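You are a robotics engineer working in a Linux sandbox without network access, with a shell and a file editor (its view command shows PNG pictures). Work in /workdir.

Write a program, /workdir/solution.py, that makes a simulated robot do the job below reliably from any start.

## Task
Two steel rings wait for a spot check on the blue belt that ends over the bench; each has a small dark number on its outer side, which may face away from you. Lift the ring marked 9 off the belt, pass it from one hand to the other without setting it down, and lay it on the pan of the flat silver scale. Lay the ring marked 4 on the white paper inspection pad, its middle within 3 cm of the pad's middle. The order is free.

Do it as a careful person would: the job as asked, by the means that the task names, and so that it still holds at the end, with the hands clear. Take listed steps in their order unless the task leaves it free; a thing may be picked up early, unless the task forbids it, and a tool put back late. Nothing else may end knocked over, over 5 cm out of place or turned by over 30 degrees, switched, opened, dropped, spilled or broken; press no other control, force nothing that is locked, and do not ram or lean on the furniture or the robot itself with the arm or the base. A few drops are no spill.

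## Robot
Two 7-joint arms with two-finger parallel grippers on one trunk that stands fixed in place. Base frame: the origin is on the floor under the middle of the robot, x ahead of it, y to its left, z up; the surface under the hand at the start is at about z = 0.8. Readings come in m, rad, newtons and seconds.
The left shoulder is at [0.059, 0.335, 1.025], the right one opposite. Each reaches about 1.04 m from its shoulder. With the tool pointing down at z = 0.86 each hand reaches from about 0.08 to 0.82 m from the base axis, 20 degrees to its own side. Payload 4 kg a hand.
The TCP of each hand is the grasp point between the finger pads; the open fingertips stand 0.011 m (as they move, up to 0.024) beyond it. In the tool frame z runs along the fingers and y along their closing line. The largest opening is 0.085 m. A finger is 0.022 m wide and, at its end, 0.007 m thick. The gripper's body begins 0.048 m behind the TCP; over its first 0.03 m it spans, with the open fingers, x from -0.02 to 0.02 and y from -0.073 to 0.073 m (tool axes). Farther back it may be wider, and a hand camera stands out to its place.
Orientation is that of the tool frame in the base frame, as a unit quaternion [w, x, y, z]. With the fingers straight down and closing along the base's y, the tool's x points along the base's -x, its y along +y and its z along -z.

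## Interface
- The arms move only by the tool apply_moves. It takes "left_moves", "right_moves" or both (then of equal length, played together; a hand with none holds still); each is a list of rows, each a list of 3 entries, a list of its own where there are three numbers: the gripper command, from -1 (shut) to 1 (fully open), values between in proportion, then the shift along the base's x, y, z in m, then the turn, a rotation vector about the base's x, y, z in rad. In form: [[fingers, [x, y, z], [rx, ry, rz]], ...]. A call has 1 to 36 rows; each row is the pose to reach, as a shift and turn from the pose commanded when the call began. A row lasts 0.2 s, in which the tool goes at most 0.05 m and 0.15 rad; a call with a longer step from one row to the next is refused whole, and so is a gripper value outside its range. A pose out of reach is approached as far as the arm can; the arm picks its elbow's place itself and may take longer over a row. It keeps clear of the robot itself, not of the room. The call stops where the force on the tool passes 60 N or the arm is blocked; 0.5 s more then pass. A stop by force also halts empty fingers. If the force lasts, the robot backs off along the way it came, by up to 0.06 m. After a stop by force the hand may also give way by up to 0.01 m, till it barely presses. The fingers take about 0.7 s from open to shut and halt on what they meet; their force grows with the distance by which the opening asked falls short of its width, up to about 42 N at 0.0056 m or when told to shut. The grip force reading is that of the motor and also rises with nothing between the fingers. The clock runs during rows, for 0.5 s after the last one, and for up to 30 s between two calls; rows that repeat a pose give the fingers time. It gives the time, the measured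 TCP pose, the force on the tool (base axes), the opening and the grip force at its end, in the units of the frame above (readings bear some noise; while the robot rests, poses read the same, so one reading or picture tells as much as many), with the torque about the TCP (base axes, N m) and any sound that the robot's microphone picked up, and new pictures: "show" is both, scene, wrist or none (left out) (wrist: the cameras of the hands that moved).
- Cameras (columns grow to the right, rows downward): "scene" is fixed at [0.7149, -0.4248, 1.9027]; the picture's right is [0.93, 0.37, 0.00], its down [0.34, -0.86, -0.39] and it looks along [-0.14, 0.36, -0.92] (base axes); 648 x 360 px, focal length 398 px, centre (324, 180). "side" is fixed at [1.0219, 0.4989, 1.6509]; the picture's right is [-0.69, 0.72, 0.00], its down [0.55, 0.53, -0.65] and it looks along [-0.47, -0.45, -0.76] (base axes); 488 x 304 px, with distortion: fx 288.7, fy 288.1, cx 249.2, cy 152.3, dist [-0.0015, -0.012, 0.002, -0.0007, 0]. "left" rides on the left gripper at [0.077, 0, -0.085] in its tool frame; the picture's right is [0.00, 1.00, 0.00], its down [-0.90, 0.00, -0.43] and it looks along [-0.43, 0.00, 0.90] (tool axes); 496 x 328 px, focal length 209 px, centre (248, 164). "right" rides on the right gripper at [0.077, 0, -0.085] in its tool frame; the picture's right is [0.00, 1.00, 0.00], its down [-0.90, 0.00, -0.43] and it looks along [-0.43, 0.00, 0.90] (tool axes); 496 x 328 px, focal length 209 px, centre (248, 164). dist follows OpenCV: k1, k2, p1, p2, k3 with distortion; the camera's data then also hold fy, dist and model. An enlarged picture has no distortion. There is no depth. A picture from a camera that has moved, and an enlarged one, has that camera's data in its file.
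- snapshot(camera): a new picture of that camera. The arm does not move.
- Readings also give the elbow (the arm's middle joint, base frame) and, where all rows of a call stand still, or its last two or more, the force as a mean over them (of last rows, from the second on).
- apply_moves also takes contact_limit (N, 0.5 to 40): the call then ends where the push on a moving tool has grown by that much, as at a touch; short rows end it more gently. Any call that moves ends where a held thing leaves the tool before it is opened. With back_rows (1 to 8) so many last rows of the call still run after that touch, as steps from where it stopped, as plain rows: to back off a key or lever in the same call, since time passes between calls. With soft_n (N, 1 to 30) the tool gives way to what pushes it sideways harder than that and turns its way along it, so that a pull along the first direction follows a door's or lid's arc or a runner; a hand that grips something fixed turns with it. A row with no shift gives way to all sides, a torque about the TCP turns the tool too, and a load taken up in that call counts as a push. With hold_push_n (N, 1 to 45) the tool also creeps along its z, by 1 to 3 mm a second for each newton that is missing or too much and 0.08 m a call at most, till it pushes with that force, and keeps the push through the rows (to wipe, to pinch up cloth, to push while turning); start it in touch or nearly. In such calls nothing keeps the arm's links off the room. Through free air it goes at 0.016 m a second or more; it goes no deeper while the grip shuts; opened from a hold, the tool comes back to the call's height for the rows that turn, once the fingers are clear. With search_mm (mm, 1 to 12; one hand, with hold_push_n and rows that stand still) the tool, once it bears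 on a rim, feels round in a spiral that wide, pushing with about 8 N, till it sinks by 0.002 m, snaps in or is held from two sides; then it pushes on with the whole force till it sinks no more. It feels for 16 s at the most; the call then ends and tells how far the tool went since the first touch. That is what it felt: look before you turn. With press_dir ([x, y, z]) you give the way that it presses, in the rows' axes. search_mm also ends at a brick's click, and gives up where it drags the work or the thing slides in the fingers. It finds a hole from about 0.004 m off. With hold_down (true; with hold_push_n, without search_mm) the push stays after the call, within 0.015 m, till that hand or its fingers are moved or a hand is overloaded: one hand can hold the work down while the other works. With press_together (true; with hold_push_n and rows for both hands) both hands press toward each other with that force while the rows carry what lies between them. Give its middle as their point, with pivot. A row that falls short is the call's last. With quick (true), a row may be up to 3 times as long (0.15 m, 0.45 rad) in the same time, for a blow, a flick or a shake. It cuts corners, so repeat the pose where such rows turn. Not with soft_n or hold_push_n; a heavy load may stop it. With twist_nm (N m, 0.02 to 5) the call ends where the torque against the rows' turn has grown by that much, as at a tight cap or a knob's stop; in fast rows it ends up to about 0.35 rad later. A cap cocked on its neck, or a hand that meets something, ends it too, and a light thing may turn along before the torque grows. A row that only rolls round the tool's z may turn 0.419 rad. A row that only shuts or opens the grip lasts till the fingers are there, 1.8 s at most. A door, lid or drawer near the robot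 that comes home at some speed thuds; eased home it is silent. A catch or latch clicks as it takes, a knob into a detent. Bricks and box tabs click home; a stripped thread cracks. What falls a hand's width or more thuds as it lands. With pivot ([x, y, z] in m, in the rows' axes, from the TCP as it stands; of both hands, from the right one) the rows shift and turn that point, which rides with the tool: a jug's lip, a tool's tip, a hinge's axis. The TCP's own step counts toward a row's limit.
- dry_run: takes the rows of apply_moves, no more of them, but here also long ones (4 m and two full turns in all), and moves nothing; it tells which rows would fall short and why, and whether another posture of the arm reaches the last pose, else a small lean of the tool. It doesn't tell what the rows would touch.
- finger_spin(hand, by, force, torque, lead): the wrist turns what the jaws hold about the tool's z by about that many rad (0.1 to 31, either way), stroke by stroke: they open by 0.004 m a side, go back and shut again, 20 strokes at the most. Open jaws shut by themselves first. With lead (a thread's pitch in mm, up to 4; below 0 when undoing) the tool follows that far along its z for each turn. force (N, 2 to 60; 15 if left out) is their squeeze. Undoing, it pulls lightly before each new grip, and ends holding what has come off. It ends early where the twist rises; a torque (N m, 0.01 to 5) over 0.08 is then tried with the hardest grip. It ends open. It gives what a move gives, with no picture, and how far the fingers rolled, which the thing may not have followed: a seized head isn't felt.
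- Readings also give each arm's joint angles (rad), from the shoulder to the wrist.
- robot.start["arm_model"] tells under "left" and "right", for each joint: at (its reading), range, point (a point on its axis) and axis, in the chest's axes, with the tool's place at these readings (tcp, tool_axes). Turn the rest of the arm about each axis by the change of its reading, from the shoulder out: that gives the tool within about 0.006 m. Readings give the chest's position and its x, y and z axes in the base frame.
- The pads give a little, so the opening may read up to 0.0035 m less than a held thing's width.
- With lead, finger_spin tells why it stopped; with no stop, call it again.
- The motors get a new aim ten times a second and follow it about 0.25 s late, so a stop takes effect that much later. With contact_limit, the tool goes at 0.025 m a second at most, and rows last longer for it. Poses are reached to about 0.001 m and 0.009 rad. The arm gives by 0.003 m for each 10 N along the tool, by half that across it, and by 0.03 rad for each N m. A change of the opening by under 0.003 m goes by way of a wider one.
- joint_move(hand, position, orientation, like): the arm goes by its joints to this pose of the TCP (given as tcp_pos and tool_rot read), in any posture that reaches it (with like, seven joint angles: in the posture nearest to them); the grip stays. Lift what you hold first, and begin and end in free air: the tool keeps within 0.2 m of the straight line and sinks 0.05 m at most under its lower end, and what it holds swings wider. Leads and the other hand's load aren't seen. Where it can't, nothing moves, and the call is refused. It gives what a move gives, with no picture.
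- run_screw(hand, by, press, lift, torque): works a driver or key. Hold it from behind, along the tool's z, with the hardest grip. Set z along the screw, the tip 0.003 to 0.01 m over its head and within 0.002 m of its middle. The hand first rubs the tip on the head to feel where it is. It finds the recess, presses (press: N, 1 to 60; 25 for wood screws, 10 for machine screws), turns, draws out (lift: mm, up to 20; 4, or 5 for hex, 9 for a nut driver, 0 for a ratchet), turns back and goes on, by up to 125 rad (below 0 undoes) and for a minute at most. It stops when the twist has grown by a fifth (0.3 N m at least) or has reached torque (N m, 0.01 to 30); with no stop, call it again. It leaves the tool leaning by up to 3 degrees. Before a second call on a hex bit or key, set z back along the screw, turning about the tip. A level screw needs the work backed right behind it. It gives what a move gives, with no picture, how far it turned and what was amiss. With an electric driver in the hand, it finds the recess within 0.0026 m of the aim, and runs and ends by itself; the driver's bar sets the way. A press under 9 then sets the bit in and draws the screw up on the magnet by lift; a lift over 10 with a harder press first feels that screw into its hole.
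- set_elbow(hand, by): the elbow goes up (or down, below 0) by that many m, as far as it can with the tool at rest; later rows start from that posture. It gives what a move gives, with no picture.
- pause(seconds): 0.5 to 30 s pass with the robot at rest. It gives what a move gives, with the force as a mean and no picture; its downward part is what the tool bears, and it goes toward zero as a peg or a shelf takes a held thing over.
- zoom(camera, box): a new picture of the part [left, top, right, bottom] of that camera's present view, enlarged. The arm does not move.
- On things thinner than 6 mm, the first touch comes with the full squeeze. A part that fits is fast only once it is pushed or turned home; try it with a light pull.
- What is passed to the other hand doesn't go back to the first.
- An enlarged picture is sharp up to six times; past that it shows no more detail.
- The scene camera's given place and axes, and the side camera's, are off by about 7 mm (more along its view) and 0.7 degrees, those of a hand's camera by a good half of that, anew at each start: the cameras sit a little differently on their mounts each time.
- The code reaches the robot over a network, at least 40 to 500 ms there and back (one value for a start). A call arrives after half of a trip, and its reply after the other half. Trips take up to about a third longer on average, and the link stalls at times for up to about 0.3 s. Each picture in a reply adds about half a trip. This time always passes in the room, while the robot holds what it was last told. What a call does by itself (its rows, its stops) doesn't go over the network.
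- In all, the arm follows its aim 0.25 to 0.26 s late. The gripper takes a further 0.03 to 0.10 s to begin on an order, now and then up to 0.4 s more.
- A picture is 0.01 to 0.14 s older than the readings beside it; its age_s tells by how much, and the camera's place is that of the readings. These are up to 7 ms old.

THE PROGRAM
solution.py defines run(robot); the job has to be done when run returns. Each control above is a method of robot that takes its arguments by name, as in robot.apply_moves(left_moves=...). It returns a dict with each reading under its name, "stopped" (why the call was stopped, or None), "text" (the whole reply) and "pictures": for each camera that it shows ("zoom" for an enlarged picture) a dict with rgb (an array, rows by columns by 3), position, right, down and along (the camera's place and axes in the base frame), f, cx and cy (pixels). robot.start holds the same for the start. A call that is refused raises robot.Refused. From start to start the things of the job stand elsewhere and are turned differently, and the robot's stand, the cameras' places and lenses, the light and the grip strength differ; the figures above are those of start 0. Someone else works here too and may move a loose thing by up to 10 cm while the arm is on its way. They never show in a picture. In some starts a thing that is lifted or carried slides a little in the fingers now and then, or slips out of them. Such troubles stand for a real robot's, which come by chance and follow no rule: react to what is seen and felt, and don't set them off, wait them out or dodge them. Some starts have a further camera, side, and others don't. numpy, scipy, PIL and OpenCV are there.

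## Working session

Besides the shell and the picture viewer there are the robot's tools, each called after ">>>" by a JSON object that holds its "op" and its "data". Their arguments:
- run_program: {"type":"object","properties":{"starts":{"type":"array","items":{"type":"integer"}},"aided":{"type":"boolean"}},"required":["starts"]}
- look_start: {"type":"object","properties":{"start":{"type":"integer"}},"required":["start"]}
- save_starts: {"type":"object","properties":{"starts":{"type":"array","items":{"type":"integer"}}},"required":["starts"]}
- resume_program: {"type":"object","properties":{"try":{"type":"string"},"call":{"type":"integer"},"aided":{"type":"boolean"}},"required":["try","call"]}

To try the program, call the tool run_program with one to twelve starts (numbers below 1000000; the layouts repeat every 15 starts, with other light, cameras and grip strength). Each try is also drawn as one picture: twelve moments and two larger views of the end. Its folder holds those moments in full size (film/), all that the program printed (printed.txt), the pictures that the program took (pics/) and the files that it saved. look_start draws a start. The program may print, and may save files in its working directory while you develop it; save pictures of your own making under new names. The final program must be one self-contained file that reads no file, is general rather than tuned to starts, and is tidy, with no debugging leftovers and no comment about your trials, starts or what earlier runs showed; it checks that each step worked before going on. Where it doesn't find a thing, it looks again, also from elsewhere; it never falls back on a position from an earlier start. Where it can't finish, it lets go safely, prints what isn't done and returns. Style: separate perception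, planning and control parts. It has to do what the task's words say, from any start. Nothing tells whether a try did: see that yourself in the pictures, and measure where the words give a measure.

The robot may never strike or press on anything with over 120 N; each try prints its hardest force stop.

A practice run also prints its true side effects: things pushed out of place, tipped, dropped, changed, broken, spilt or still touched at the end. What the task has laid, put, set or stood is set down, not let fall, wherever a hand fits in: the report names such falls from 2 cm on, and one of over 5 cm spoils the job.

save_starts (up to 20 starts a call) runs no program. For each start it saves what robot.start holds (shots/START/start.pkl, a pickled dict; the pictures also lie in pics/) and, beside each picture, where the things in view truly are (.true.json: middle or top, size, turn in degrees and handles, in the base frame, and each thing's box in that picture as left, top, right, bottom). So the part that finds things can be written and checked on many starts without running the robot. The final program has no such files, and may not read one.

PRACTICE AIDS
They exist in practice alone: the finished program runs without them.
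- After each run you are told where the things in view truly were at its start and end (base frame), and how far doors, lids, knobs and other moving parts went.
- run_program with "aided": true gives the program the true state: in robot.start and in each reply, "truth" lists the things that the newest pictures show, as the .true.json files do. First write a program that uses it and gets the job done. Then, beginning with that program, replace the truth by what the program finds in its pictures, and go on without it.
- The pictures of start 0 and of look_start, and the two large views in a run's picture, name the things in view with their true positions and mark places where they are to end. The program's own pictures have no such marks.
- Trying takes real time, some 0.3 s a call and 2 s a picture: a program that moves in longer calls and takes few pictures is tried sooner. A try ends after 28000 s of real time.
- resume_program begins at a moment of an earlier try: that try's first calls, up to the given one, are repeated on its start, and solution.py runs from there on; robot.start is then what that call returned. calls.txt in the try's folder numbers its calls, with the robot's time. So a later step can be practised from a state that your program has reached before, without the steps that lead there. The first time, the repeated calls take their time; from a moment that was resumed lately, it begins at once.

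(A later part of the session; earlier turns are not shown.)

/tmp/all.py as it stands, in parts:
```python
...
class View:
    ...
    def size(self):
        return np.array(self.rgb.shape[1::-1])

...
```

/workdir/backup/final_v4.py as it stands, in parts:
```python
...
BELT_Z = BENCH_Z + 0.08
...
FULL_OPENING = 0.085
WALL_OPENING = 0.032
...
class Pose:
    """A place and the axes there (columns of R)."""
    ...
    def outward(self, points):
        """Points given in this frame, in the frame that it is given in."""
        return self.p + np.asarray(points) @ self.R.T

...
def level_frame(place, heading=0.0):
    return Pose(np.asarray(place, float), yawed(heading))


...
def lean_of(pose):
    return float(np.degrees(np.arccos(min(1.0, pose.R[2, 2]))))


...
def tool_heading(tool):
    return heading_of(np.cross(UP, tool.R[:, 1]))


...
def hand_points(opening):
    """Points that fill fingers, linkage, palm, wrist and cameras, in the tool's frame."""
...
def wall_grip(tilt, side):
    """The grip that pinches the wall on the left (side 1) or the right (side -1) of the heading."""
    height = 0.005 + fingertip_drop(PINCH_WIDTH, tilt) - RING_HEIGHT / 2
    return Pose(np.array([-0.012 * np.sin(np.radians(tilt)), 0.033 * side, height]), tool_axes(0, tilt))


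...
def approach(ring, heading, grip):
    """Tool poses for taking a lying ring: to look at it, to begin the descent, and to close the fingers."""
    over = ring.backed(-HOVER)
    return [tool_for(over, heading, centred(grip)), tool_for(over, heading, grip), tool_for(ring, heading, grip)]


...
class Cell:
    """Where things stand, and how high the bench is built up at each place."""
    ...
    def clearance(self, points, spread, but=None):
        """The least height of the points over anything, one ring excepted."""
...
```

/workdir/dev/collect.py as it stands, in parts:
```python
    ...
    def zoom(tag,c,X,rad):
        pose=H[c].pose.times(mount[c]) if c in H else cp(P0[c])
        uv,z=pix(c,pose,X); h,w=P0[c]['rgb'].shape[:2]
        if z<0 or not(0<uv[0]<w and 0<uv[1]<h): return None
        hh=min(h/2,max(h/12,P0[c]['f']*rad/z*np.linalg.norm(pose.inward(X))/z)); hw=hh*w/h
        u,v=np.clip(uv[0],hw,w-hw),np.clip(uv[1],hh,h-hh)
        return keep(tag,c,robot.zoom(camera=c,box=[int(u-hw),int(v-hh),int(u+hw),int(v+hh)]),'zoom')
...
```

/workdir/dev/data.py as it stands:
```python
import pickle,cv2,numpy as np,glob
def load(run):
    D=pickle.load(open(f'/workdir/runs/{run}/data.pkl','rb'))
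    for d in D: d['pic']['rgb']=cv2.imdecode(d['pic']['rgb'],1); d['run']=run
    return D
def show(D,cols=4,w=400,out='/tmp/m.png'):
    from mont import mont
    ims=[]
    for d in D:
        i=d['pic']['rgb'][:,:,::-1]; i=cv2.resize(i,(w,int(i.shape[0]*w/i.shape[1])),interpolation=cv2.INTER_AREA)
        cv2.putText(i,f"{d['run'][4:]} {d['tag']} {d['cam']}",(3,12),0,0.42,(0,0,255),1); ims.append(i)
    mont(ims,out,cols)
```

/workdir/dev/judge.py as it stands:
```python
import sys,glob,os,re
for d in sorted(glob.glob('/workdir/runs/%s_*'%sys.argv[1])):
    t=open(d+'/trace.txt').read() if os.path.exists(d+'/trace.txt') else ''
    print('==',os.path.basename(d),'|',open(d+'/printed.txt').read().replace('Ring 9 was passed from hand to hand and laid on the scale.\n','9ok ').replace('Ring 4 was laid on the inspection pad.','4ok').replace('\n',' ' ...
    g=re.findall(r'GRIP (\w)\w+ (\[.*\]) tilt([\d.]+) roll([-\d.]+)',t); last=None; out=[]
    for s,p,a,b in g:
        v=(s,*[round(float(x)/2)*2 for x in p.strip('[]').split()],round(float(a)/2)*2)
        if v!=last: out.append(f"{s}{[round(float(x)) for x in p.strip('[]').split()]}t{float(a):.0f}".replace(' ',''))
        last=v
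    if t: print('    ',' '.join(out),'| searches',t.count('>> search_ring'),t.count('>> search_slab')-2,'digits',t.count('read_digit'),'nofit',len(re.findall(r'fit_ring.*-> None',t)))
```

```bash
cd /workdir; cat dev/trace.py; python3 dev/judge.py 034
```

```text
# ---- development trace (not part of the final program)
import time as _time, sys as _sys
np.set_printoptions(suppress=True, linewidth=200, precision=3)
_log = open('trace.txt', 'w') if __name__ != 'lib' else _sys.stdout
def _say(*a):
    print(*a, file=_log); _log.flush()
def _fmt(x):
    if isinstance(x, Pose): return f"P{x.p.round(4)}lean{lean_of(x):.1f}h{heading_of(x.R[:,0]):.0f}"
    if isinstance(x, Ring): return f"ring{x.number}@{_fmt(x.pose)}"
    if isinstance(x, Hand): return x.side
    if isinstance(x, Eye): return 'eye:' + x.name
    if isinstance(x, Slab): return x.name
    if isinstance(x, (View, Job)): return ''
    if isinstance(x, (list, tuple)): return '[' + ','.join(_fmt(y) for y in x) + ']'
    if isinstance(x, dict): return str({k: round(v, 2) for k, v in x.items()})
    if isinstance(x, np.ndarray): return str(x.round(3))
    if isinstance(x, float): return f"{x:.3f}"
    return str(x)
def _wrap(f, name, enter):
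    def g(*a, **k):
        if enter: _say('>>', name, *map(_fmt, a))
        t = _time.process_time(); r = f(*a, **k)
        if not enter or r is not None: _say('   ', name, *(map(_fmt, a) if not enter else ()), '->', _fmt(r), f'({_time.process_time()-t:.1f}s)')
        return r
    return g
for _n in 'survey_belt read_numbers search_slab search_ring pick draw_nearer hand_over lay inspect back_off set_down put_aside carry'.split():
    setattr(Job, _n, _wrap(getattr(Job, _n), _n, True))
for _n in 'choose_grip choose_seat'.split():
    setattr(Job, _n, _wrap(getattr(Job, _n), _n, False))
for _n in 'fit_ring fit_held_ring read_digit find_slab slab_has_left find_belt camera_offset taking_grip'.split():
    globals()[_n] = _wrap(globals()[_n], _n, False)
_call0 = Hand._call
def _call(self, control, goal, **k):
    try:
        r = _call0(self, control, goal, **k)
    except Failure as e:
        _say('  REFUSED', e); raise
    rd = self.readings; rows = k.get(self.side + '_moves')
    _say(f"  {self.side[0].upper()} t{rd['time']:.1f}", f"rows{len(rows)}" if rows else getattr(control, '__name__', '?') + str(k.get('by', '')), 'feel' * ('contact_limit' in k), goal.p.round(3),
         f"h{heading_of(self.aim.R[:,1])+90:.0f} t{180-lean_of(goal):.0f}", 'err', (self.pose.way_to(goal)[0] * 1000).round(1), 'q', self.read('joint angles').round(1),
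         f"el{self.read('elbow')[2]:.2f} w{self.read('width')}", 'F', self.read('force'), (r or '')[:110], [l for l in rd['text'].split('\n') if 'heard' in l] or '')
    return r
Hand._call = _call
_load0 = Hand.look_at_load
def _load(self):
    _load0(self); _say('    GRIP', self.side, (self.grip.p * 1000).round(1), f'tilt{180-lean_of(self.grip):.1f} roll{np.degrees(self.grip.R[2,1]):.1f}')
Hand.look_at_load = _load
== 034_start100 | Ring 4: it slipped out of the left hand. 9ok 4ok 
== 034_start101 | Ring 4: it slipped out of the left hand. Ring 9: it slipped out of the left hand. Ring 9: the left hand did not arrive: stopped in row 9 (left hand): the force on the tool passed its limit at 60 N (the readings are from after the stop); the commanded pose is now the measured one. Ring 9: the left hand did not arrive: it fell short. Ring 9: the left hand did not arrive: stopped in row 7 (left hand): the force on the tool passed its limit at 60 N (the readings are from after the stop); the commanded pose is now the measured one. 9ok 4ok 
== 034_start102 | Ring 4: it slipped out of the left hand. 9ok 4ok 
== 034_start103 | 9ok 4ok 
== 034_start104 | Ring 9: it slipped out of the left hand. 9ok 4ok 
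== 034_start105 | 9ok 4ok 
== 034_start106 | Ring 4: it slipped out of the left hand. 9ok 4ok 
== 034_start107 | Ring 4: it slipped out of the left hand. 9ok 4ok 
== 034_start108 | Ring 9: it slipped out of the left hand. Ring 9: it slipped out of the left hand. 9ok 4ok 
== 034_start109 | 9ok 4ok 
== 034_start110 | 9ok 4ok 
== 034_start111 | Ring 9: the right hand did not arrive: stopped in row 9 (left hand): the held thing left the tool; the commanded pose is now the measured one. Ring 9: it slipped out of the right hand. 9ok 4ok 
```

```bash
cd /workdir && ls runs/034_start101/film; cat dev/mont.py | head -30; python3 - <<'E'
from PIL import Image
d='runs/034_start101/'
import os
fs=sorted(os.listdir(d+'film'))
ims=[Image.open(d+'pics/'+n).convert('RGB') for n in ['087_left.png','088_zoom.png','106_zoom.png']]
ims+=[Image.open(d+'film/'+n).convert('RGB') for n in fs[6:9]]
print([i.size for i in ims])
W=640;H=400
m=Image.new('RGB',(W*3,H*2))
for k,i in enumerate(ims):
    i=i.resize((W,int(i.size[1]*W/i.size[0])))
    m.paste(i,((k%3)*W,(k//3)*H))
m.save('/tmp/m101.png')
E
cat runs/034_start101/pics/087_left.json; cat runs/034_start101/pics/088_zoom.json;  cat runs/034_start101/pics/106_zoom.json
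```

```text
00_0s.png
01_18s.png
02_27s.png
03_47s.png
04_67s.png
05_84s.png
06_103s.png
07_117s.png
08_141s.png
09_169s.png
10_193s.png
11_220s.png
import sys,cv2,numpy as np,os
def mont(files,out,cols=2,w=None,label=True):
    ims=[cv2.imread(f) if isinstance(f,str) else f for f in files]
    if w: ims=[cv2.resize(i,(w,int(i.shape[0]*w/i.shape[1])),interpolation=cv2.INTER_AREA) for i in ims]
    W=max(i.shape[1] for i in ims);H=max(i.shape[0] for i in ims)
    rows=(len(ims)+cols-1)//cols
    M=np.zeros((rows*H,cols*W,3),np.uint8)
    for k,i in enumerate(ims):
        if i.ndim==2: i=cv2.cvtColor(i,cv2.COLOR_GRAY2BGR)
        i=i.copy()
        if label and isinstance(files[k],str): cv2.putText(i,os.path.basename(files[k])[:-4],(3,12),0,0.45,(0,0,255),1)
        M[k//cols*H:k//cols*H+i.shape[0],k%cols*W:k%cols*W+i.shape[1]]=i
    cv2.imwrite(out,M)
if __name__=='__main__':
    mont(sys.argv[3:],'/tmp/m.png',int(sys.argv[1]),int(sys.argv[2]) or None)
[(496, 328), (496, 328), (496, 328), (640, 400), (640, 400), (640, 400)]
{"position": [0.4296, 0.2051, 1.0859], "right": [-0.985, -0.1724, -0.0068], "down": [-0.1713, 0.982, -0.08], "along": [0.0204, -0.0776, -0.9967], "f": 208.7, "cx": 248.0, "cy": 164.0, "age_s": 0.035}{"position": [0.4295, 0.2051, 1.0859], "right": [-0.985, -0.1724, -0.0067], "down": [-0.1713, 0.982, -0.0801], "along": [0.0204, -0.0778, -0.9967], "f": 627.5, "cx": 312.6, "cy": -29.9, "age_s": 0.032}{"position": [0.4408, 0.2683, 0.9769], "right": [-0.94, -0.3404, -0.0232], "down": [-0.3241, 0.9121, -0.251], "along": [0.1066, -0.2284, -0.9677], "f": 369.8, "cx": 248.0, "cy": 76.3, "age_s": 0.019}
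```

View /tmp/m101.png

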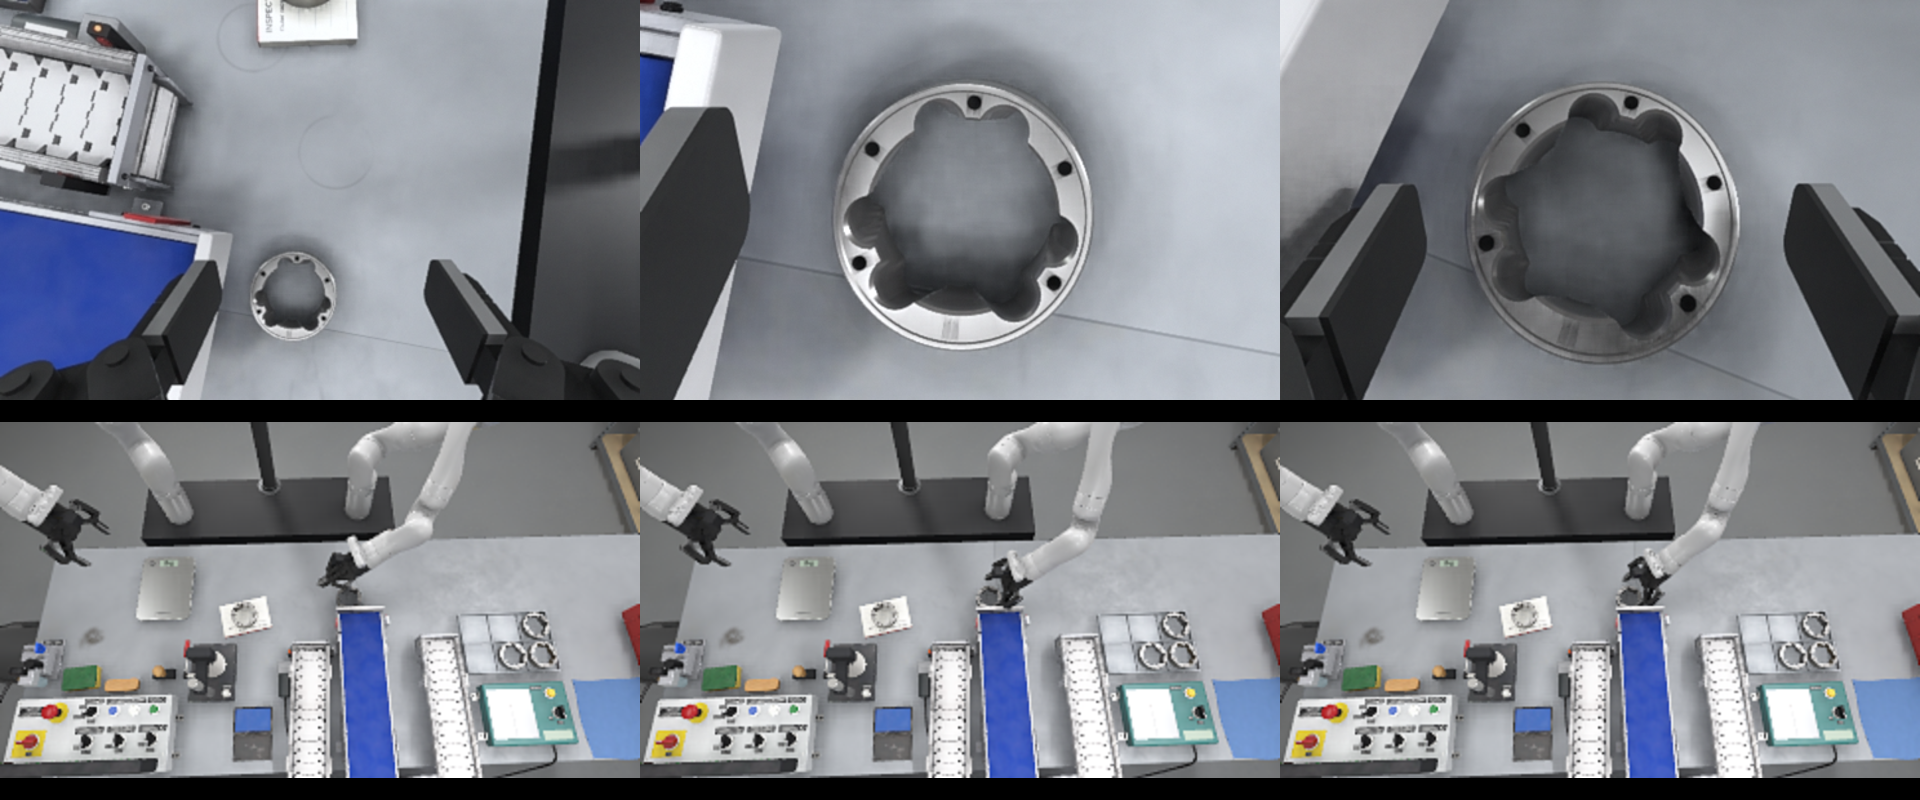

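```bash
cd /workdir
mkdir -p backup/v4 && cp src/*.py backup/v4/; cat dev/raw_head.py; cat dev/exp.sh; ls dev; cat dev/exp*.py | head -150
```

```text
import numpy as np
from scipy.spatial.transform import Rotation as Ro
def axes(h,t): return Ro.from_rotvec([0,0,np.radians(h)]).as_matrix()@Ro.from_rotvec([0,-np.radians(t),0]).as_matrix()@np.diag([1.,-1,-1])
def F(w): return 2*w/0.085-1
def run(robot):
    S={'r':robot.pause(seconds=0.5)}
    def pose():
        r=S['r']; return np.array(r['left_tcp_pos']),Ro.from_quat(np.roll(r['left_tool_rot'],-1)).as_matrix()
    S['aim']=pose()
    def go(q,f,tilt=69,step=0.02,say=True,**k):
        p,R=S['aim']; rv=Ro.from_matrix(axes(0,tilt)@R.T).as_rotvec(); d=np.array(q)-p
        n=int(max(2,np.ceil(np.linalg.norm(d)/step),np.ceil(np.linalg.norm(rv)/0.12)))
        rows=[[f,(d*i/n).tolist(),(rv*i/n).tolist()] for i in list(range(1,n+1))+[n]]
        r=S['r']=robot.apply_moves(left_moves=rows,**k); S['aim']=pose() if r['stopped'] else (np.array(q),axes(0,tilt))
        p,R=pose()
        if say: print('   ',np.round(q,4),'->',p.round(4),'tilt %.1f'%np.degrees(np.arccos(-R[2,2])),'w',r['left_width'],'g',r['left_grasp_force'],'F',r['left_force'],'M',r['left_moment'],(r['stopped'] or '')[:60])
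        return r
    def ring():
        r=robot.snapshot(camera='left')
        c=max((t['centre'] for t in r['truth'] if t['name']=='steel ring'),key=lambda c:c[0]); print('ring',c); return np.array(c)
    c=np.array([1.103,0.336,0.893])
#!/bin/sh
# usage: exp.sh "{1:'wall:-1:28', 2:'...'}"
cd /workdir; (cat src/[0-9]*.py dev/trace.py dev/exp.py; echo "_EXPS = $1") > solution.py; python3 -m py_compile solution.py
base.py
collect.py
cramped.py
data.py
dbg.py
e1.py
e2.py
e3.py
e4.py
exp.py
exp.sh
fits.pkl
fits.py
geom.py
io_.py
judge.py
kin.py
layouts.pkl
lib.py
mock.py
mockall.sh
mont.py
near_end.py
offs.pkl
p1.py
p2.py
plan0.py
q1.py
q2.py
q3.py
r63.py
r73.py
r73b.py
raw_head.py
reach.py
resume99.py
runpics.py
slips.py
t1.py
t10.py
t11.py
t12.py
t13.py
t14.py
t2.py
t3.py
t4.py
t5.py
t6.py
t7.py
t8.py
t9.py
tg.py
tg2.py
trace.py
views.py


# ---- forced experiments (aided runs only; not part of the final program)
import json as _json, pickle as _pickle
_run0 = run
def _force_drop(job, hand, place, heading):
    job.carry(hand, place, heading)
    ring = hand.ring; ring.pose = hand.held_pose()
    _say('EXP drop at', _fmt(ring.pose))
    hand.ring = None; hand.open_to(opening_for(hand.grip) if opening_for(hand.grip) == FULL_OPENING else 0.05); hand.open_to(0.0)
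    ring.held, ring.lost = False, True
    raise Failure('forced drop')
def run(robot):
    pads = [t for t in robot.start['truth'] if t['name'] == 'inspection pad'] if isinstance(robot.start['truth'], list) else None
    p = np.array(pads[0]['centre'][:2])
    k = min(_PADS, key=lambda k: np.linalg.norm(p - _PADS[k]))
    for e in _EXPS[k].split():
        print('EXP', e); e = e.split(':')
        if e[0] == 'wall':
            g0 = grips_for
            globals()['grips_for'] = lambda ring, s=int(e[1]), t=int(e[2]): [wall_grip(t, s)] + g0(ring)
        if e[0] == 'noside':
            robot.start['pictures'].pop('side', None)
        if e[0] == 'digits':
            d0, cnt = digit_evidence, [int(e[1])]
            def de(s):
                cnt[0] -= 1
                return 0.0 if cnt[0] >= 0 else d0(s)
            globals()['digit_evidence'] = de
        if e[0] == 'shift':
            r0 = Job.read_numbers
            def rn(job, e=e, r0=r0):
                r0(job); slab = PAD if e[1] == 'pad' else SCALE; t = job.cell.tops[slab]
                job.cell.tops[slab] = Pose(t.p + [float(e[2]), float(e[3]), 0], t.R @ yawed(15))
            Job.read_numbers = rn
        if e[0] == 'drop':      # drop:ring:hand:frame:x:y:height over frame:heading
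            def wrap(name, e=e, todo=[True]):
                f0 = getattr(Job, name)
                def f(job, *a):
                    hand = job.left if e[2] == 'l' else job.right
                    if todo[0] and hand.ring is not None and hand.ring.number == int(e[1]):
                        todo[0] = False; c = job.cell
                        fr = {'belt': c.belt, 'pad': c.tops[PAD], 'scale': c.tops[SCALE], 'ring': level_frame(c.rings[0].pose.p)}[e[3]]
                        if e[2] == 'r': job.left.park()
                        if e[3] == 'belt': job.leave_belt = lambda *a: None
                        try: _force_drop(job, hand, level_frame(fr.outward([float(x) for x in e[4:7]])), float(e[7]))
                        finally: job.__dict__.pop('leave_belt', None)
                    return f0(job, *a)
                setattr(Job, name, f)
            todo = [True]
            wrap('hand_over', e, todo); wrap('lay', e, todo)
    _run0(robot)
_PADS = {1: [0.493, -0.103], 2: [0.494, 0.093], 3: [0.493, 0.014], 4: [0.454, 0.034], 5: [0.379, -0.035], 6: [0.508, 0.033], 7: [0.468, 0.114], 8: [0.426, 0.101],
         9: [0.366, -0.018], 10: [0.506, 0.045], 11: [0.495, -0.063], 12: [0.5, -0.087], 13: [0.452, 0.226], 14: [0.366, 0.033], 0: [0.37, -0.036]}
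_run1 = run
def run(robot):
    pads = [t for t in robot.start['truth'] if t['name'] == 'inspection pad']
    k = min(_PADS, key=lambda k: np.linalg.norm(np.array(pads[0]['centre'][:2]) - _PADS[k]))
    if 'offseat' in _EXPS[k]:
        s0 = Cell.seats
        Cell.seats = lambda c, slab: s0(c, slab)[-1:]
    _run1(robot)
_run2 = run
def run(robot):
    pads = [t for t in robot.start['truth'] if t['name'] == 'inspection pad']
    k = min(_PADS, key=lambda k: np.linalg.norm(np.array(pads[0]['centre'][:2]) - _PADS[k]))
    for e in _EXPS[k].split():
        e = e.split(':')
        if e[0] == 'far':
            d0 = Job.deliver
            def dv(job, ring, e=e, todo=[True]):
                if ring.number == 9 and todo[0]:
                    todo[0] = False; hand = job.left
                    hand.open_to(FULL_OPENING)
                    for _ in range(3):
                        hand.travel(flat_approach(ring.pose.p, hand.model)[0].backed(0.06))
                        if job.see_again(hand, ring) < 0.005: break
                    over, ahead = flat_approach(ring.pose.p, hand.model)
                    hand.settle(over.shifted(-0.006 * ahead)); hand.feel(-HOVER * UP); hand.open_to(0.072)
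                    hand.stretch(np.array([float(e[1]), float(e[2]), ring.pose.p[2]]) - ring.pose.p)
                    hand.open_to(FULL_OPENING); hand.stretch(HOVER * UP - 0.02 * ahead); hand.park()
                    _say('EXP ring put far')
                d0(job, ring)
            Job.deliver = dv
    _run2(robot)
```

```bash
cd /workdir && cat > solution.py <<'E'
def run(robot):
    s = robot.start
    print(s['text'][:1500])
    r = robot.snapshot(camera='left')
    r = robot.snapshot(camera='side')
    r = robot.zoom(camera='side', box=[200,100,360,200])
    r = robot.zoom(camera='scene', box=[250,20,430,120])
    print([ (t['name'], t['centre']) for t in r.get('truth', []) if 'ring' in t['name']])
E
cat dev/near_end.py; cat dev/lib.py; cat dev/resume99.py
```

```text
from mock import *
import mock
def case(n,x,y,sag):
    r=Mock(n,np.random.default_rng(0)); 
    r.rings=[r.cell.seat(PAD),level_frame(r.cell.belt.outward([x,y,0.013]))]
    j=MJob(r); j.order=(4,9); log=[]
    cg=j.choose_grip
    def g(h,ring):
        o=cg(h,ring); log.append(f"{'span' if abs(o[1].p[1])<.01 else 'wall%+d'%np.sign(o[1].p[1])}{180-lean_of(o[1]):.0f}z{o[1].p[2]*1000:.0f}h{o[0]:.0f}{'' if o[2] else '!'}"); return o
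    j.choose_grip=g
    lb=j.leave_belt; todo=[True]
    def leave(hand,heading):
        lb(hand,heading)
        if todo[0] and abs(hand.grip.p[1])>.01 and hand.side=='left':
            todo[0]=False
            side=np.sign(hand.grip.p[1]); t=180-lean_of(hand.grip)-sag
            hand.grip=Pose(hand.grip.p+[0.001,0,0.0035*sag/9],tool_axes(0,t)); r.hold['left']=(r.hold['left'][0],hand.grip.inverse()); hand.check_hold()
    j.leave_belt=leave
    out=io.StringIO()
    with contextlib.redirect_stdout(out):
        j.prepare(); j.survey_belt(); j.search_slab(PAD); j.search_slab(SCALE); j.read_numbers(); j.deliver(j.cell.rings[1])
    print(n,x,y,'OK' if 9 in j.done else 'FAIL',log,[k for k in r.notes if k!='wall pick'],out.getvalue().replace('\n',' ')[:200],flush=True)
for n in map(int,sys.argv[1:] if __name__=="__main__" else []):
    for x in (0.035,0.05,0.065,0.085,0.1):
        for y in (-0.015,0.003,0.018):
            case(n,x,y,9)
import sys,os,glob,pickle,time
sys.path.insert(0,'/workdir/dev')
_src=''.join(open(f).read() for f in sorted(glob.glob('/workdir/src/[0-9]*.py')))
open('/tmp/all.py','w').write(_src)
exec(compile(_src,'/tmp/all.py','exec'))
from data import load,show
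from mont import mont
np.set_printoptions(suppress=True,linewidth=200,precision=4)
RUNS=[os.path.basename(os.path.dirname(f)) for f in sorted(glob.glob('/workdir/runs/00[67]*/data.pkl'))]
def true_rings(d):
    return [t for t in d['truth'] if t['name']=='steel ring']
def label(i,t):
    i=np.ascontiguousarray(np.clip(i,0,255).astype(np.uint8))
    i=cv2.cvtColor(i,cv2.COLOR_GRAY2BGR) if i.ndim==2 else np.ascontiguousarray(i[:,:,::-1])
    cv2.putText(i,t,(2,11),0,0.4,(0,0,255),1); return i


# ---- resume harness (not part of the final program)
def run(robot):
    for name in ('left', 'right', 'scene'):
        robot.start['pictures'][name] = robot.snapshot(camera=name)['pictures'][name]
    job = Job(robot)
    for hand in (job.right, job.left):
        hand.eye.calibrate(hand.eye.look_at(hand.pose.p, 0.05))
    job.cell.belt = level_frame([0.51, 0.34, BELT_Z])
    job.cell.belt = job.locate_belt()
    job.cell.rings = [Ring(level_frame([0.368, -0.017, 0.822]), 4), Ring(level_frame([1.018, 0.356, 0.893]), 9)]
    job.cell.tops[PAD] = level_frame([0.366, -0.018, 0.809], 34)
    job.search_slab(SCALE)
    job.deliver(job.cell.rings[1])
    for hand in (job.left, job.right):
        hand.park()
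    print(job.done)
```

>>> {"op": "resume_program", "data": {"try": "034_start101", "call": 74, "aided": true}}

```text
start 101: the program ran to its end; ended at 116 s after 4 calls; force stops 1, the hardest at 60 N; side effects: none; picture: runs/035_start101/film.png
truly, at the start (base frame, m): steel ring middle [0.828, 0.277, 0.893], turned -116.0 degrees; bench scale pan top [0.408, -0.32, 0.818], turned -90.0 degrees; steel ring middle [0.557, 0.291, 0.893], turned -155.0 degrees; inspection pad middle [0.495, -0.063, 0.804], turned -78.0 degrees; height gauge lever middle [0.648, -0.193, 0.938], turned to -0.0 degrees (shut 0.0, open 60.0); bench scale middle [0.39, -0.32, 0.809], turned -90.0 degrees; gauge platen middle [0.65, -0.15, 0.838], slid to -0.0 (shut 0.0, open 0.055); height gauge middle [0.67, -0.15, 0.905], turned -90.0 degrees; bench scale tare button middle [0.304, -0.375, 0.819], slid to -0.0 (shut 0.0, open 0.002)
truly, at the end (base frame, m): steel ring middle [0.446, 0.268, 0.813], turned -176.0 degrees; bench scale pan top [0.408, -0.32, 0.818], turned -90.0 degrees; steel ring middle [0.495, -0.064, 0.822], turned 125.0 degrees; inspection pad middle [0.495, -0.063, 0.804], turned -78.0 degrees; bench scale middle [0.39, -0.32, 0.809], turned -90.0 degrees; bench scale tare button middle [0.304, -0.375, 0.819], slid to -0.0 (shut 0.0, open 0.002); height gauge lever middle [0.648, -0.193, 0.938], turned to -0.0 degrees (shut 0.0, open 60.0); rubber stamp middle [0.67, -0.295, 0.839], turned -90.0 degrees; nail brush middle [0.7, -0.41, 0.817], turned -88.0 degrees; air valve middle [0.592, -0.65, 0.86], turned to 0.0 degrees (shut 0.0, open 90.0); gauge platen middle [0.65, -0.15, 0.838], slid to -0.0 (shut 0.0, open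 0.055); height gauge middle [0.67, -0.15, 0.905], turned -90.0 degrees; sponge middle [0.675, -0.535, 0.816]; mastering button middle [0.775, -0.35, 0.864], slid to -0.0 (shut 0.0, open 0.004)
truly, parts that move: height gauge lever turns from 0 (shut) to 60 (open) degrees: -0 at the start, -0 to -0 on the way, -0 at the end; gauge platen slides from 0 (shut) to 55 (open) mm: -0 at the start, -0 to -0 on the way, -0 at the end; bench scale tare button slides from 0 (shut) to 2 (open) mm: -0 at the start, -0 to -0 on the way, -0 at the end; air valve turns from 0 (shut) to 90 (open) degrees: 0 at the start, 0 to 0 on the way, 0 at the end; mastering button slides from 0 (shut) to 4 (open) mm: -0 at the start, -0 to -0 on the way, -0 at the end; height gauge zero button slides from 0 (shut) to 4 (open) mm: -0 at the start, -0 to -0 on the way, -0 at the end; gauge start button slides from 0 (shut) to 4 (open) mm: -0 at the start, -0 to -0 on the way, -0 at the end; tool drawer slides from 0 (shut) to 360 (open) mm: 0 at the start, 0 to 0 on the way, 0 at the end
time: 115.4
left_tcp_pos: [0.4469, 0.2734, 0.8751]
left_tool_rot: [0.217, 0.716, -0.607, 0.268]
left_force: [-0.1, -0.6, 0.7]
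left_moment: [0.02, -0.04, -0.01]
left_width: 0.0852
left_grasp_force: 0.3
left_joint angles: [-0.857, 0.668, -0.675, 2.051, -0.496, 0.674, 2.096]
left_elbow: [0.2212, 0.5291, 1.3569]
right_tcp_pos: [0.4197, -0.37, 1.1403]
right_tool_rot: [-0.139, 0.793, 0.558, 0.199]
right_force: [-0.5, 0.0, -1.0]
right_moment: [0.0, 0.01, 0.01]
right_width: 0.0856
right_grasp_force: 0.1
right_joint angles: [-0.997, 0.138, -0.553, 1.548, -0.415, 1.532, 1.7]
right_elbow: [0.0834, -0.3782, 1.4439]
left joints allow a turn about the tool's z of: [2.618, -5.76]
chest position: [-0.0002, -0.0001, 1.0249]
chest axes: [[1.0, 0.0, 0.0], [0.0, 1.0, 0.0], [0.0, 0.0, 1.0]]
stops so far: 1, the hardest at 60 N
stopped in row 9 (left hand): the force on the tool passed its limit at 60 N (the readings are from after the stop); the commanded pose is now the measured one
[('steel ring', [0.446, 0.268, 0.813]), ('steel ring', [0.495, -0.064, 0.822]), ('mastering button', [0.775, -0.35, 0.864])]
```

```bash
cd /workdir && cat dev/mock.py; cat dev/mockall.sh; python3 dev/mont.py 2 700 $(ls runs/035_start101/pics/*.png | tail -4)
```

```text
"""Kinematic stand-in for the robot, with perfect perception, to test planning."""
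from lib import *
import lib, io, contextlib
L={l[0]:l for l in pickle.load(open('/workdir/dev/layouts.pkl','rb'))}
lib.camera_offset=lambda v,t:(np.zeros(3),1.0)
lib.slab_has_left=lambda *a:False
class Mock:
    class Refused(Exception): pass
    def __init__(s,n,rng,move=0.0,drop=None):
        s.start=pickle.load(open(f'/workdir/shots/{n}/start.pkl','rb')); l=L[n%15]; s.rng=rng
        s.m={k:ArmModel(s.start,k) for k in('left','right')}
        for m in s.m.values(): m.LIMIT_MARGIN=0.03; m.MOST_ROLL=2.3; m.MOST_LEAN_BACK=0.4
        s.q={k:np.array(s.start[k+'_joint angles']) for k in s.m}; s.w={k:0.085 for k in s.m}
        s.cell=Cell(); s.cell.belt=level_frame([*l[1][:2],BELT_Z])
        s.cell.tops={PAD:level_frame([*l[3][:2],0.809],l[4]),SCALE:level_frame([l[1][0]-0.132,l[1][1]-0.61,0.818],0)}
        s.rings=[level_frame([*r[:2],0.893]) for r in l[2]]
        if move:
            for slab in (PAD,SCALE):
                for _ in range(50):
                    t=s.cell.tops[slab].shifted(move*rng.uniform(0.3,1)*bearing(rng.uniform(0,360))); t=Pose(t.p,t.R@yawed(rng.uniform(-20,20)))
                    o=slab.outline(0.01)[0]; o=t.outward(np.c_[o.real,o.imag,0*o.real])
                    c=Cell(); c.belt=s.cell.belt; c.tops={k:v for k,v in s.cell.tops.items() if k is not slab}
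                    if c.support(o).max()<0.801 and c.belt.inward(o)[:,0].min()>-0.29: s.cell.tops[slab]=t; break
            for k in (0,1):
                for _ in range(50):
                    r=s.rings[k].shifted(np.array([rng.uniform(-move,move),rng.uniform(-.03,.03),0])); b=s.cell.belt.inward(r.p)
                    if b[0]>0.04 and abs(b[1])<0.025 and r.p[0]<1.02 and abs(r.p[0]-s.rings[1-k].p[0])>0.085 and (r.p[0]<s.rings[1].p[0] if k==0 else r.p[0]>s.rings[0].p[0]): s.rings[k]=r; break
        s.hold={}; s.notes=[]; s.path=[]; s.carried=0; s.drop=drop; s.rows=0; s.gentle=True
    def pose(s,k): return s.m[k]._forward(s.q[k])[0]
    def reply(s,stopped=None):
        r={'stopped':stopped}
        for k in s.m:
            p,pts,_=s.m[k]._forward(s.q[k])
            r.update({k+'_tcp_pos':p.p,k+'_tool_rot':np.roll(Rotation.from_matrix(p.R).as_quat(),1),k+'_joint angles':s.q[k],k+'_width':s.w[k],k+'_elbow':pts[3]})
        return r
    def land(s,i):
        p=s.rings[i].p
        if s.cell.belt.inward(p)[0]>-0.01 and abs(s.cell.belt.inward(p)[1])<0.06 and not s.gentle: p=s.cell.belt.outward([max(0.033,s.cell.belt.inward(p)[0]),s.rng.uniform(-0.022,0.022),0])
        elif not s.gentle: p=p+s.rng.uniform(0,0.05)*bearing(s.rng.uniform(0,360))
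        for _ in range(200):
            h=s.cell.support(p+RING_POINTS[:60]*0+0.04*bearing(np.arange(0,360,6.)))
            if h.max()-h.min()<0.012 and level_distance(p,s.rings[1-i].p)>0.08: break
            p=p+0.01*bearing(s.rng.uniform(0,360))
        s.rings[i]=level_frame([*p[:2],h.max()+0.013])
    def apply_moves(s,left_moves=None,right_moves=None,contact_limit=None):
        k='left' if left_moves else 'right'; rows=left_moves or right_moves; p0=s.pose(k); s.rows+=len(rows)
        want=(rows[0][0]+1)/2*0.085
        if want>0.005:
            if k in s.hold:
                i=s.hold.pop(k)[0]
                if not s.hold: s.land(i)
            s.w[k]=want
        elif s.w[k]>0.005 and k not in s.hold:
            i=int(np.argmin([np.linalg.norm(r.p-p0.p) for r in s.rings]))
            if np.linalg.norm(s.rings[i].p-p0.p)<0.05: s.hold[k]=(i,p0.inverse().times(s.rings[i])); s.w[k]=0.08 if s.w[k]>0.06 else 0.0135; s.notes+=['wall pick']*(s.w[k]<0.05 and len(s.hold)==1)
            else: s.w[k]=0
        prev=p0
        for _,sh,rv in rows:
            goal=Pose(p0.p+sh,turn(rv)@p0.R)
            for g in steps_between(prev,[goal],0.003 if contact_limit else 0.025,0.1):
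                for _ in range(3): s.q[k]=s.m[k]._step(s.q[k],g,0.0)
                if not s.m[k]._sound(s.q[k],g,0.015): s.notes.append(f'unsound {k} {g.p.round(2)}'); return s.reply('unsound')
                if k in s.hold:
                    i,rel=s.hold[k]; new=s.pose(k).times(rel); s.carried+=np.linalg.norm(new.p-s.rings[i].p); s.rings[i]=new
                    s.path.append((*new.p,level_distance(new.p,s.rings[1-i].p)))
                    if contact_limit and len(s.hold)==1 and sh[2]<0 and new.p[2]-0.013<=s.cell.support(new.p[None])[0]+0.0005: return s.reply('touch')
                    if s.drop is not None and s.carried>s.drop and len(s.hold)==1:
                        s.drop=None; s.hold.pop(k); s.w[k]=0; s.gentle=False; s.land(i); s.gentle=True; s.notes.append(f'drop {k} {s.cell.belt.inward(s.rings[i].p).round(2)}'); return s.reply('left the tool')
            prev=goal
        return s.reply()
    def joint_move(s,hand,position,orientation,like):
        if hand in s.hold: s.notes.append('SWING WITH RING')
        elif s.rows: s.notes.append('swing '+hand)
        s.q[hand]=np.array(like); return s.reply()
    def set_elbow(s,hand,by):
        g=s.pose(hand)
        for e in [0.4]*30+[0]*6: s.q[hand]=s.m[hand]._step(s.q[hand],g,e)
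        return s.reply()
class MJob(Job):
    def __init__(s,r): Job.__init__(s,r); s.r=r
    def prepare(s):
        for h in (s.right,s.left):
            s.r.q[h.side]=h.rest_joints; h.readings.update(s.r.reply()); h.aim=h.rest
    def survey_belt(s): s.cell.belt=s.r.cell.belt; s.cell.rings=[Ring(p) for p in s.r.rings]
    def search_slab(s,slab): s.cell.tops[slab]=s.r.cell.tops[slab].shifted(0.015*bearing(s.r.rng.uniform(0,360)))
    def spot_slab(s,slab,view,near=None):
        t=s.r.cell.tops[slab]; o=slab.outline(0.01)[0]; share=view.shows(t.outward(np.c_[o.real,o.imag,0*o.real])).mean()
        if share<0.6: s.r.notes.append(f'{slab.name} seen {share:.2f}')
        s.cell.tops[slab]=t; return True
    def read_numbers(s): s.cell.rings[0].number,s.cell.rings[1].number=s.order
    def rings_in_view(s,eye,near,reach,known,wanted): return [p for p in s.r.rings if all(level_distance(p.p,k.p)>0.03 for k in known)][:1]
    def see_again(s,hand,ring): ring.pose=s.r.rings[s.cell.rings.index(ring)]; return 0
Hand.look_at_load=lambda s:s.check_hold()
Eye.look=lambda s:s.present()
def trial(n,seed,move=0.0,drop=None,order=(4,9)):
    r=Mock(n,np.random.default_rng(seed),move,drop); j=MJob(r); j.order=order; out=io.StringIO(); t=time.time()
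    with contextlib.redirect_stdout(out):
        try: j.work(); j.left.park(); j.right.park()
        except Failure as e: print('STOP',e)
    P=np.array(r.path)
    print(n,seed,'OK ' if j.done=={4,9} else 'FAIL',f'carried {r.carried:.2f} rows {r.rows} edge {P[:,0].min()-r.cell.belt.p[0]+0.29:.2f} zmax {P[:,2].max():.2f} apart {P[:,3].min():.2f} {time.time()-t:.0f}s',r.notes[:6],out.getvalue().replace('\n',' ')[:300],flush=True)
    return r,j
if __name__=='__main__':
    mode=sys.argv[1]; a,b=map(int,sys.argv[2:4])
    for k in range(a,b):
        rng=np.random.default_rng(k+1000)
        trial(k%15,k,0.1*('m' in mode),rng.uniform(0,2.2) if 'd' in mode else None,(9,4) if 'o' in mode else (4,9))
#!/bin/sh
# usage: mockall.sh "n 0 15" "d 0 45" ... ; two at a time
cd /workdir/dev; export OMP_NUM_THREADS=1; rm -f /tmp/mk_*.txt
printf '%s\n' "$@" | xargs -P 2 -I{} sh -c 'python3 mock.py {} > "/tmp/mk_{}.txt" 2>&1'
for f in /tmp/mk_*.txt; do echo "# $f $(wc -l < "$f") cases, longest $(grep -oE ' [0-9]+s ' "$f" | sort -n | tail -1)"; sed 's/Ring .: it slipped out of the [a-z]* hand.//' "$f" | grep -E "FAIL|SWING|unsound|Ring|Error|wall|File" | cut -c1-300; done
```

View /tmp/m.png

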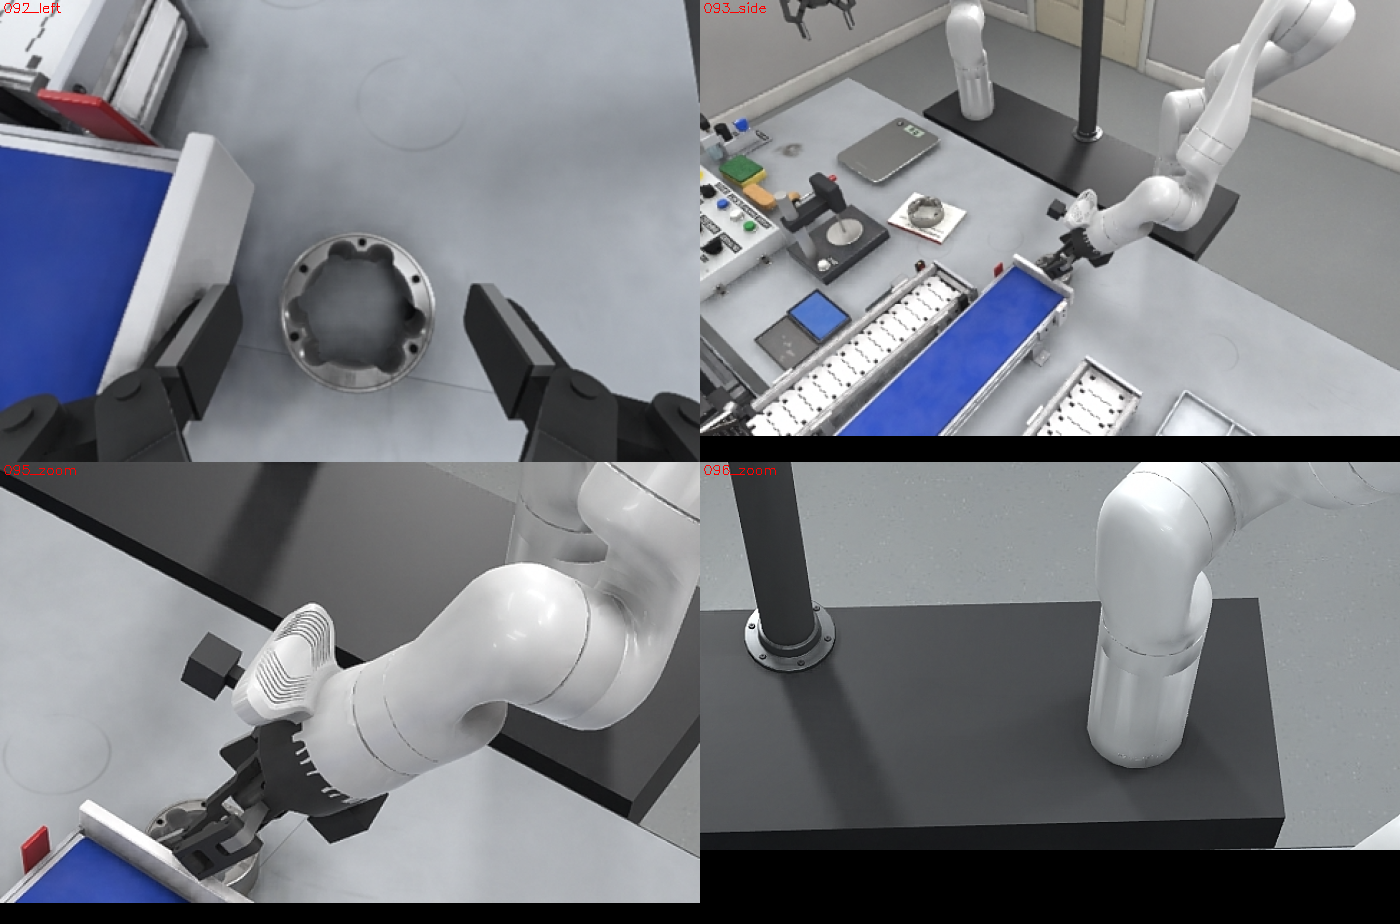

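```bash
cd /workdir && cp backup/final_v4.py solution.py && cd dev && cat > r101.py <<'E'
from lib import *
c=Cell(); c.belt=level_frame([0.51,0.29,BELT_Z])
tool=Pose(np.array([0.4469,0.2734,0.8751]),Rotation.from_quat(np.roll([0.217,0.716,-0.607,0.268],-1)).as_matrix())
print('heading',tool_heading(tool),'tilt',180-lean_of(tool))
ring=level_frame([0.446,0.268,0.813])
print('after stop',c.clearance(tool.outward(hand_points(FULL_OPENING)),0))
for side in (-1,1):
  for h in (-80,-70,-60):
    g=wall_grip(40,side); ps=approach(ring,h,g)
    print(side,h,ps[0].p,[round(c.clearance(p.outward(hand_points(o)),0),4) for p,o in zip([ps[0]]+ps,(FULL_OPENING,WALL_OPENING,WALL_OPENING,WALL_OPENING))])
E
python3 r101.py; cut -c1-60 ../runs/034_start111/calls.txt | sed -n 55,130p | tr '\n' ';'; ls ../runs/034_start111/pics | grep png | tr '\n' ' '
```

```text
heading -80.2728184012617 tilt 40.34339154135165
after stop -0.035782358117553925
-1 -80 [0.4447 0.2756 0.8623] [-0.0492, -0.0233, 0.038, 0.006]
-1 -70 [0.4434 0.2752 0.8623] [-0.0492, -0.0036, 0.038, 0.006]
-1 -60 [0.4421 0.2747 0.8623] [-0.0436, 0.038, 0.038, 0.006]
1 -80 [0.4447 0.2756 0.8623] [-0.0492, -0.0233, -0.058, -0.09]
1 -70 [0.4434 0.2752 0.8623] [-0.0492, -0.0036, -0.058, -0.09]
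1 -60 [0.4421 0.2747 0.8623] [-0.0436, 0.038, -0.058, -0.09]
55 85.2 s apply_moves;56 85.4 s zoom;57 87.5 s apply_moves;58 89.9 s apply_moves;59 91.8 s apply_moves;60 93.4 s apply_moves;61 96.0 s apply_moves;62 97.2 s apply_moves;63 99.6 s apply_moves;64 99.7 s snapshot;65 100.0 s zoom;66 102.9 s apply_moves;67 103.0 s zoom;68 104.0 s apply_moves;69 105.0 s apply_moves;70 106.0 s apply_moves;71 106.9 s apply_moves;72 109.0 s apply_moves;73 110.3 s apply_moves;74 112.1 s apply_moves;75 113.7 s apply_moves;76 113.7 s zoom;77 115.2 s apply_moves;78 120.7 s apply_moves;79 120.8 s zoom;80 122.5 s apply_moves;81 122.5 s zoom;82 124.0 s apply_moves;83 124.1 s zoom;84 125.4 s apply_moves;85 126.3 s apply_moves;86 127.3 s apply_moves;87 128.3 s apply_moves;88 130.3 s apply_moves;89 131.9 s apply_moves;90 133.3 s apply_moves;91 135.0 s apply_moves;92 136.4 s apply_moves;93 136.5 s zoom;94 141.4 s apply_moves;95 144.0 s apply_moves;96 146.0 s apply_moves;97 147.6 s apply_moves;98 148.7 s apply_moves;99 150.6 s apply_moves;100 150.7 s snapshot;101 151.0 s zoom;102 154.6 s apply_moves;103 154.7 s zoom;104 155.8 s apply_moves;105 156.8 s apply_moves;106 157.8 s apply_moves;107 159.8 s apply_moves;108 161.2 s apply_moves;109 162.9 s apply_moves;110 169.8 s apply_moves;111 172.3 s set_elbow;112 172.4 s snapshot;113 173.0 s zoom;114 175.4 s apply_moves;115 175.5 s snapshot;116 175.7 s zoom;117 176.9 s apply_moves;118 178.9 s apply_moves;119 180.3 s apply_moves;120 181.9 s apply_moves;121 183.0 s apply_moves;122 185.4 s apply_moves;123 185.4 s snapshot;124 186.1 s zoom;125 188.8 s apply_moves;126 190.0 s apply_moves;127 194.5 s apply_moves;128 194.5 s snapshot;129 195.0 s zoom;130 199.4 s apply_moves;000_left.png 000_right.png 000_scene.png 000_side.png 003_zoom.png 007_zoom.png 009_left.png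 011_left.png 012_zoom.png 013_zoom.png 014_scene.png 015_scene.png 016_zoom.png 017_zoom.png 018_zoom.png 019_zoom.png 020_zoom.png 021_zoom.png 025_zoom.png 032_zoom.png 035_left.png 036_zoom.png 038_left.png 039_zoom.png 048_left.png 049_zoom.png 053_zoom.png 064_zoom.png 067_zoom.png 077_left.png 078_zoom.png 081_zoom.png 091_zoom.png 095_zoom.png 098_zoom.png 100_zoom.png 111_zoom.png 120_right.png 121_zoom.png 123_zoom.png 134_right.png 135_zoom.png 137_right.png 138_zoom.png 146_right.png 147_zoom.png 152_left.png 153_zoom.png 
```

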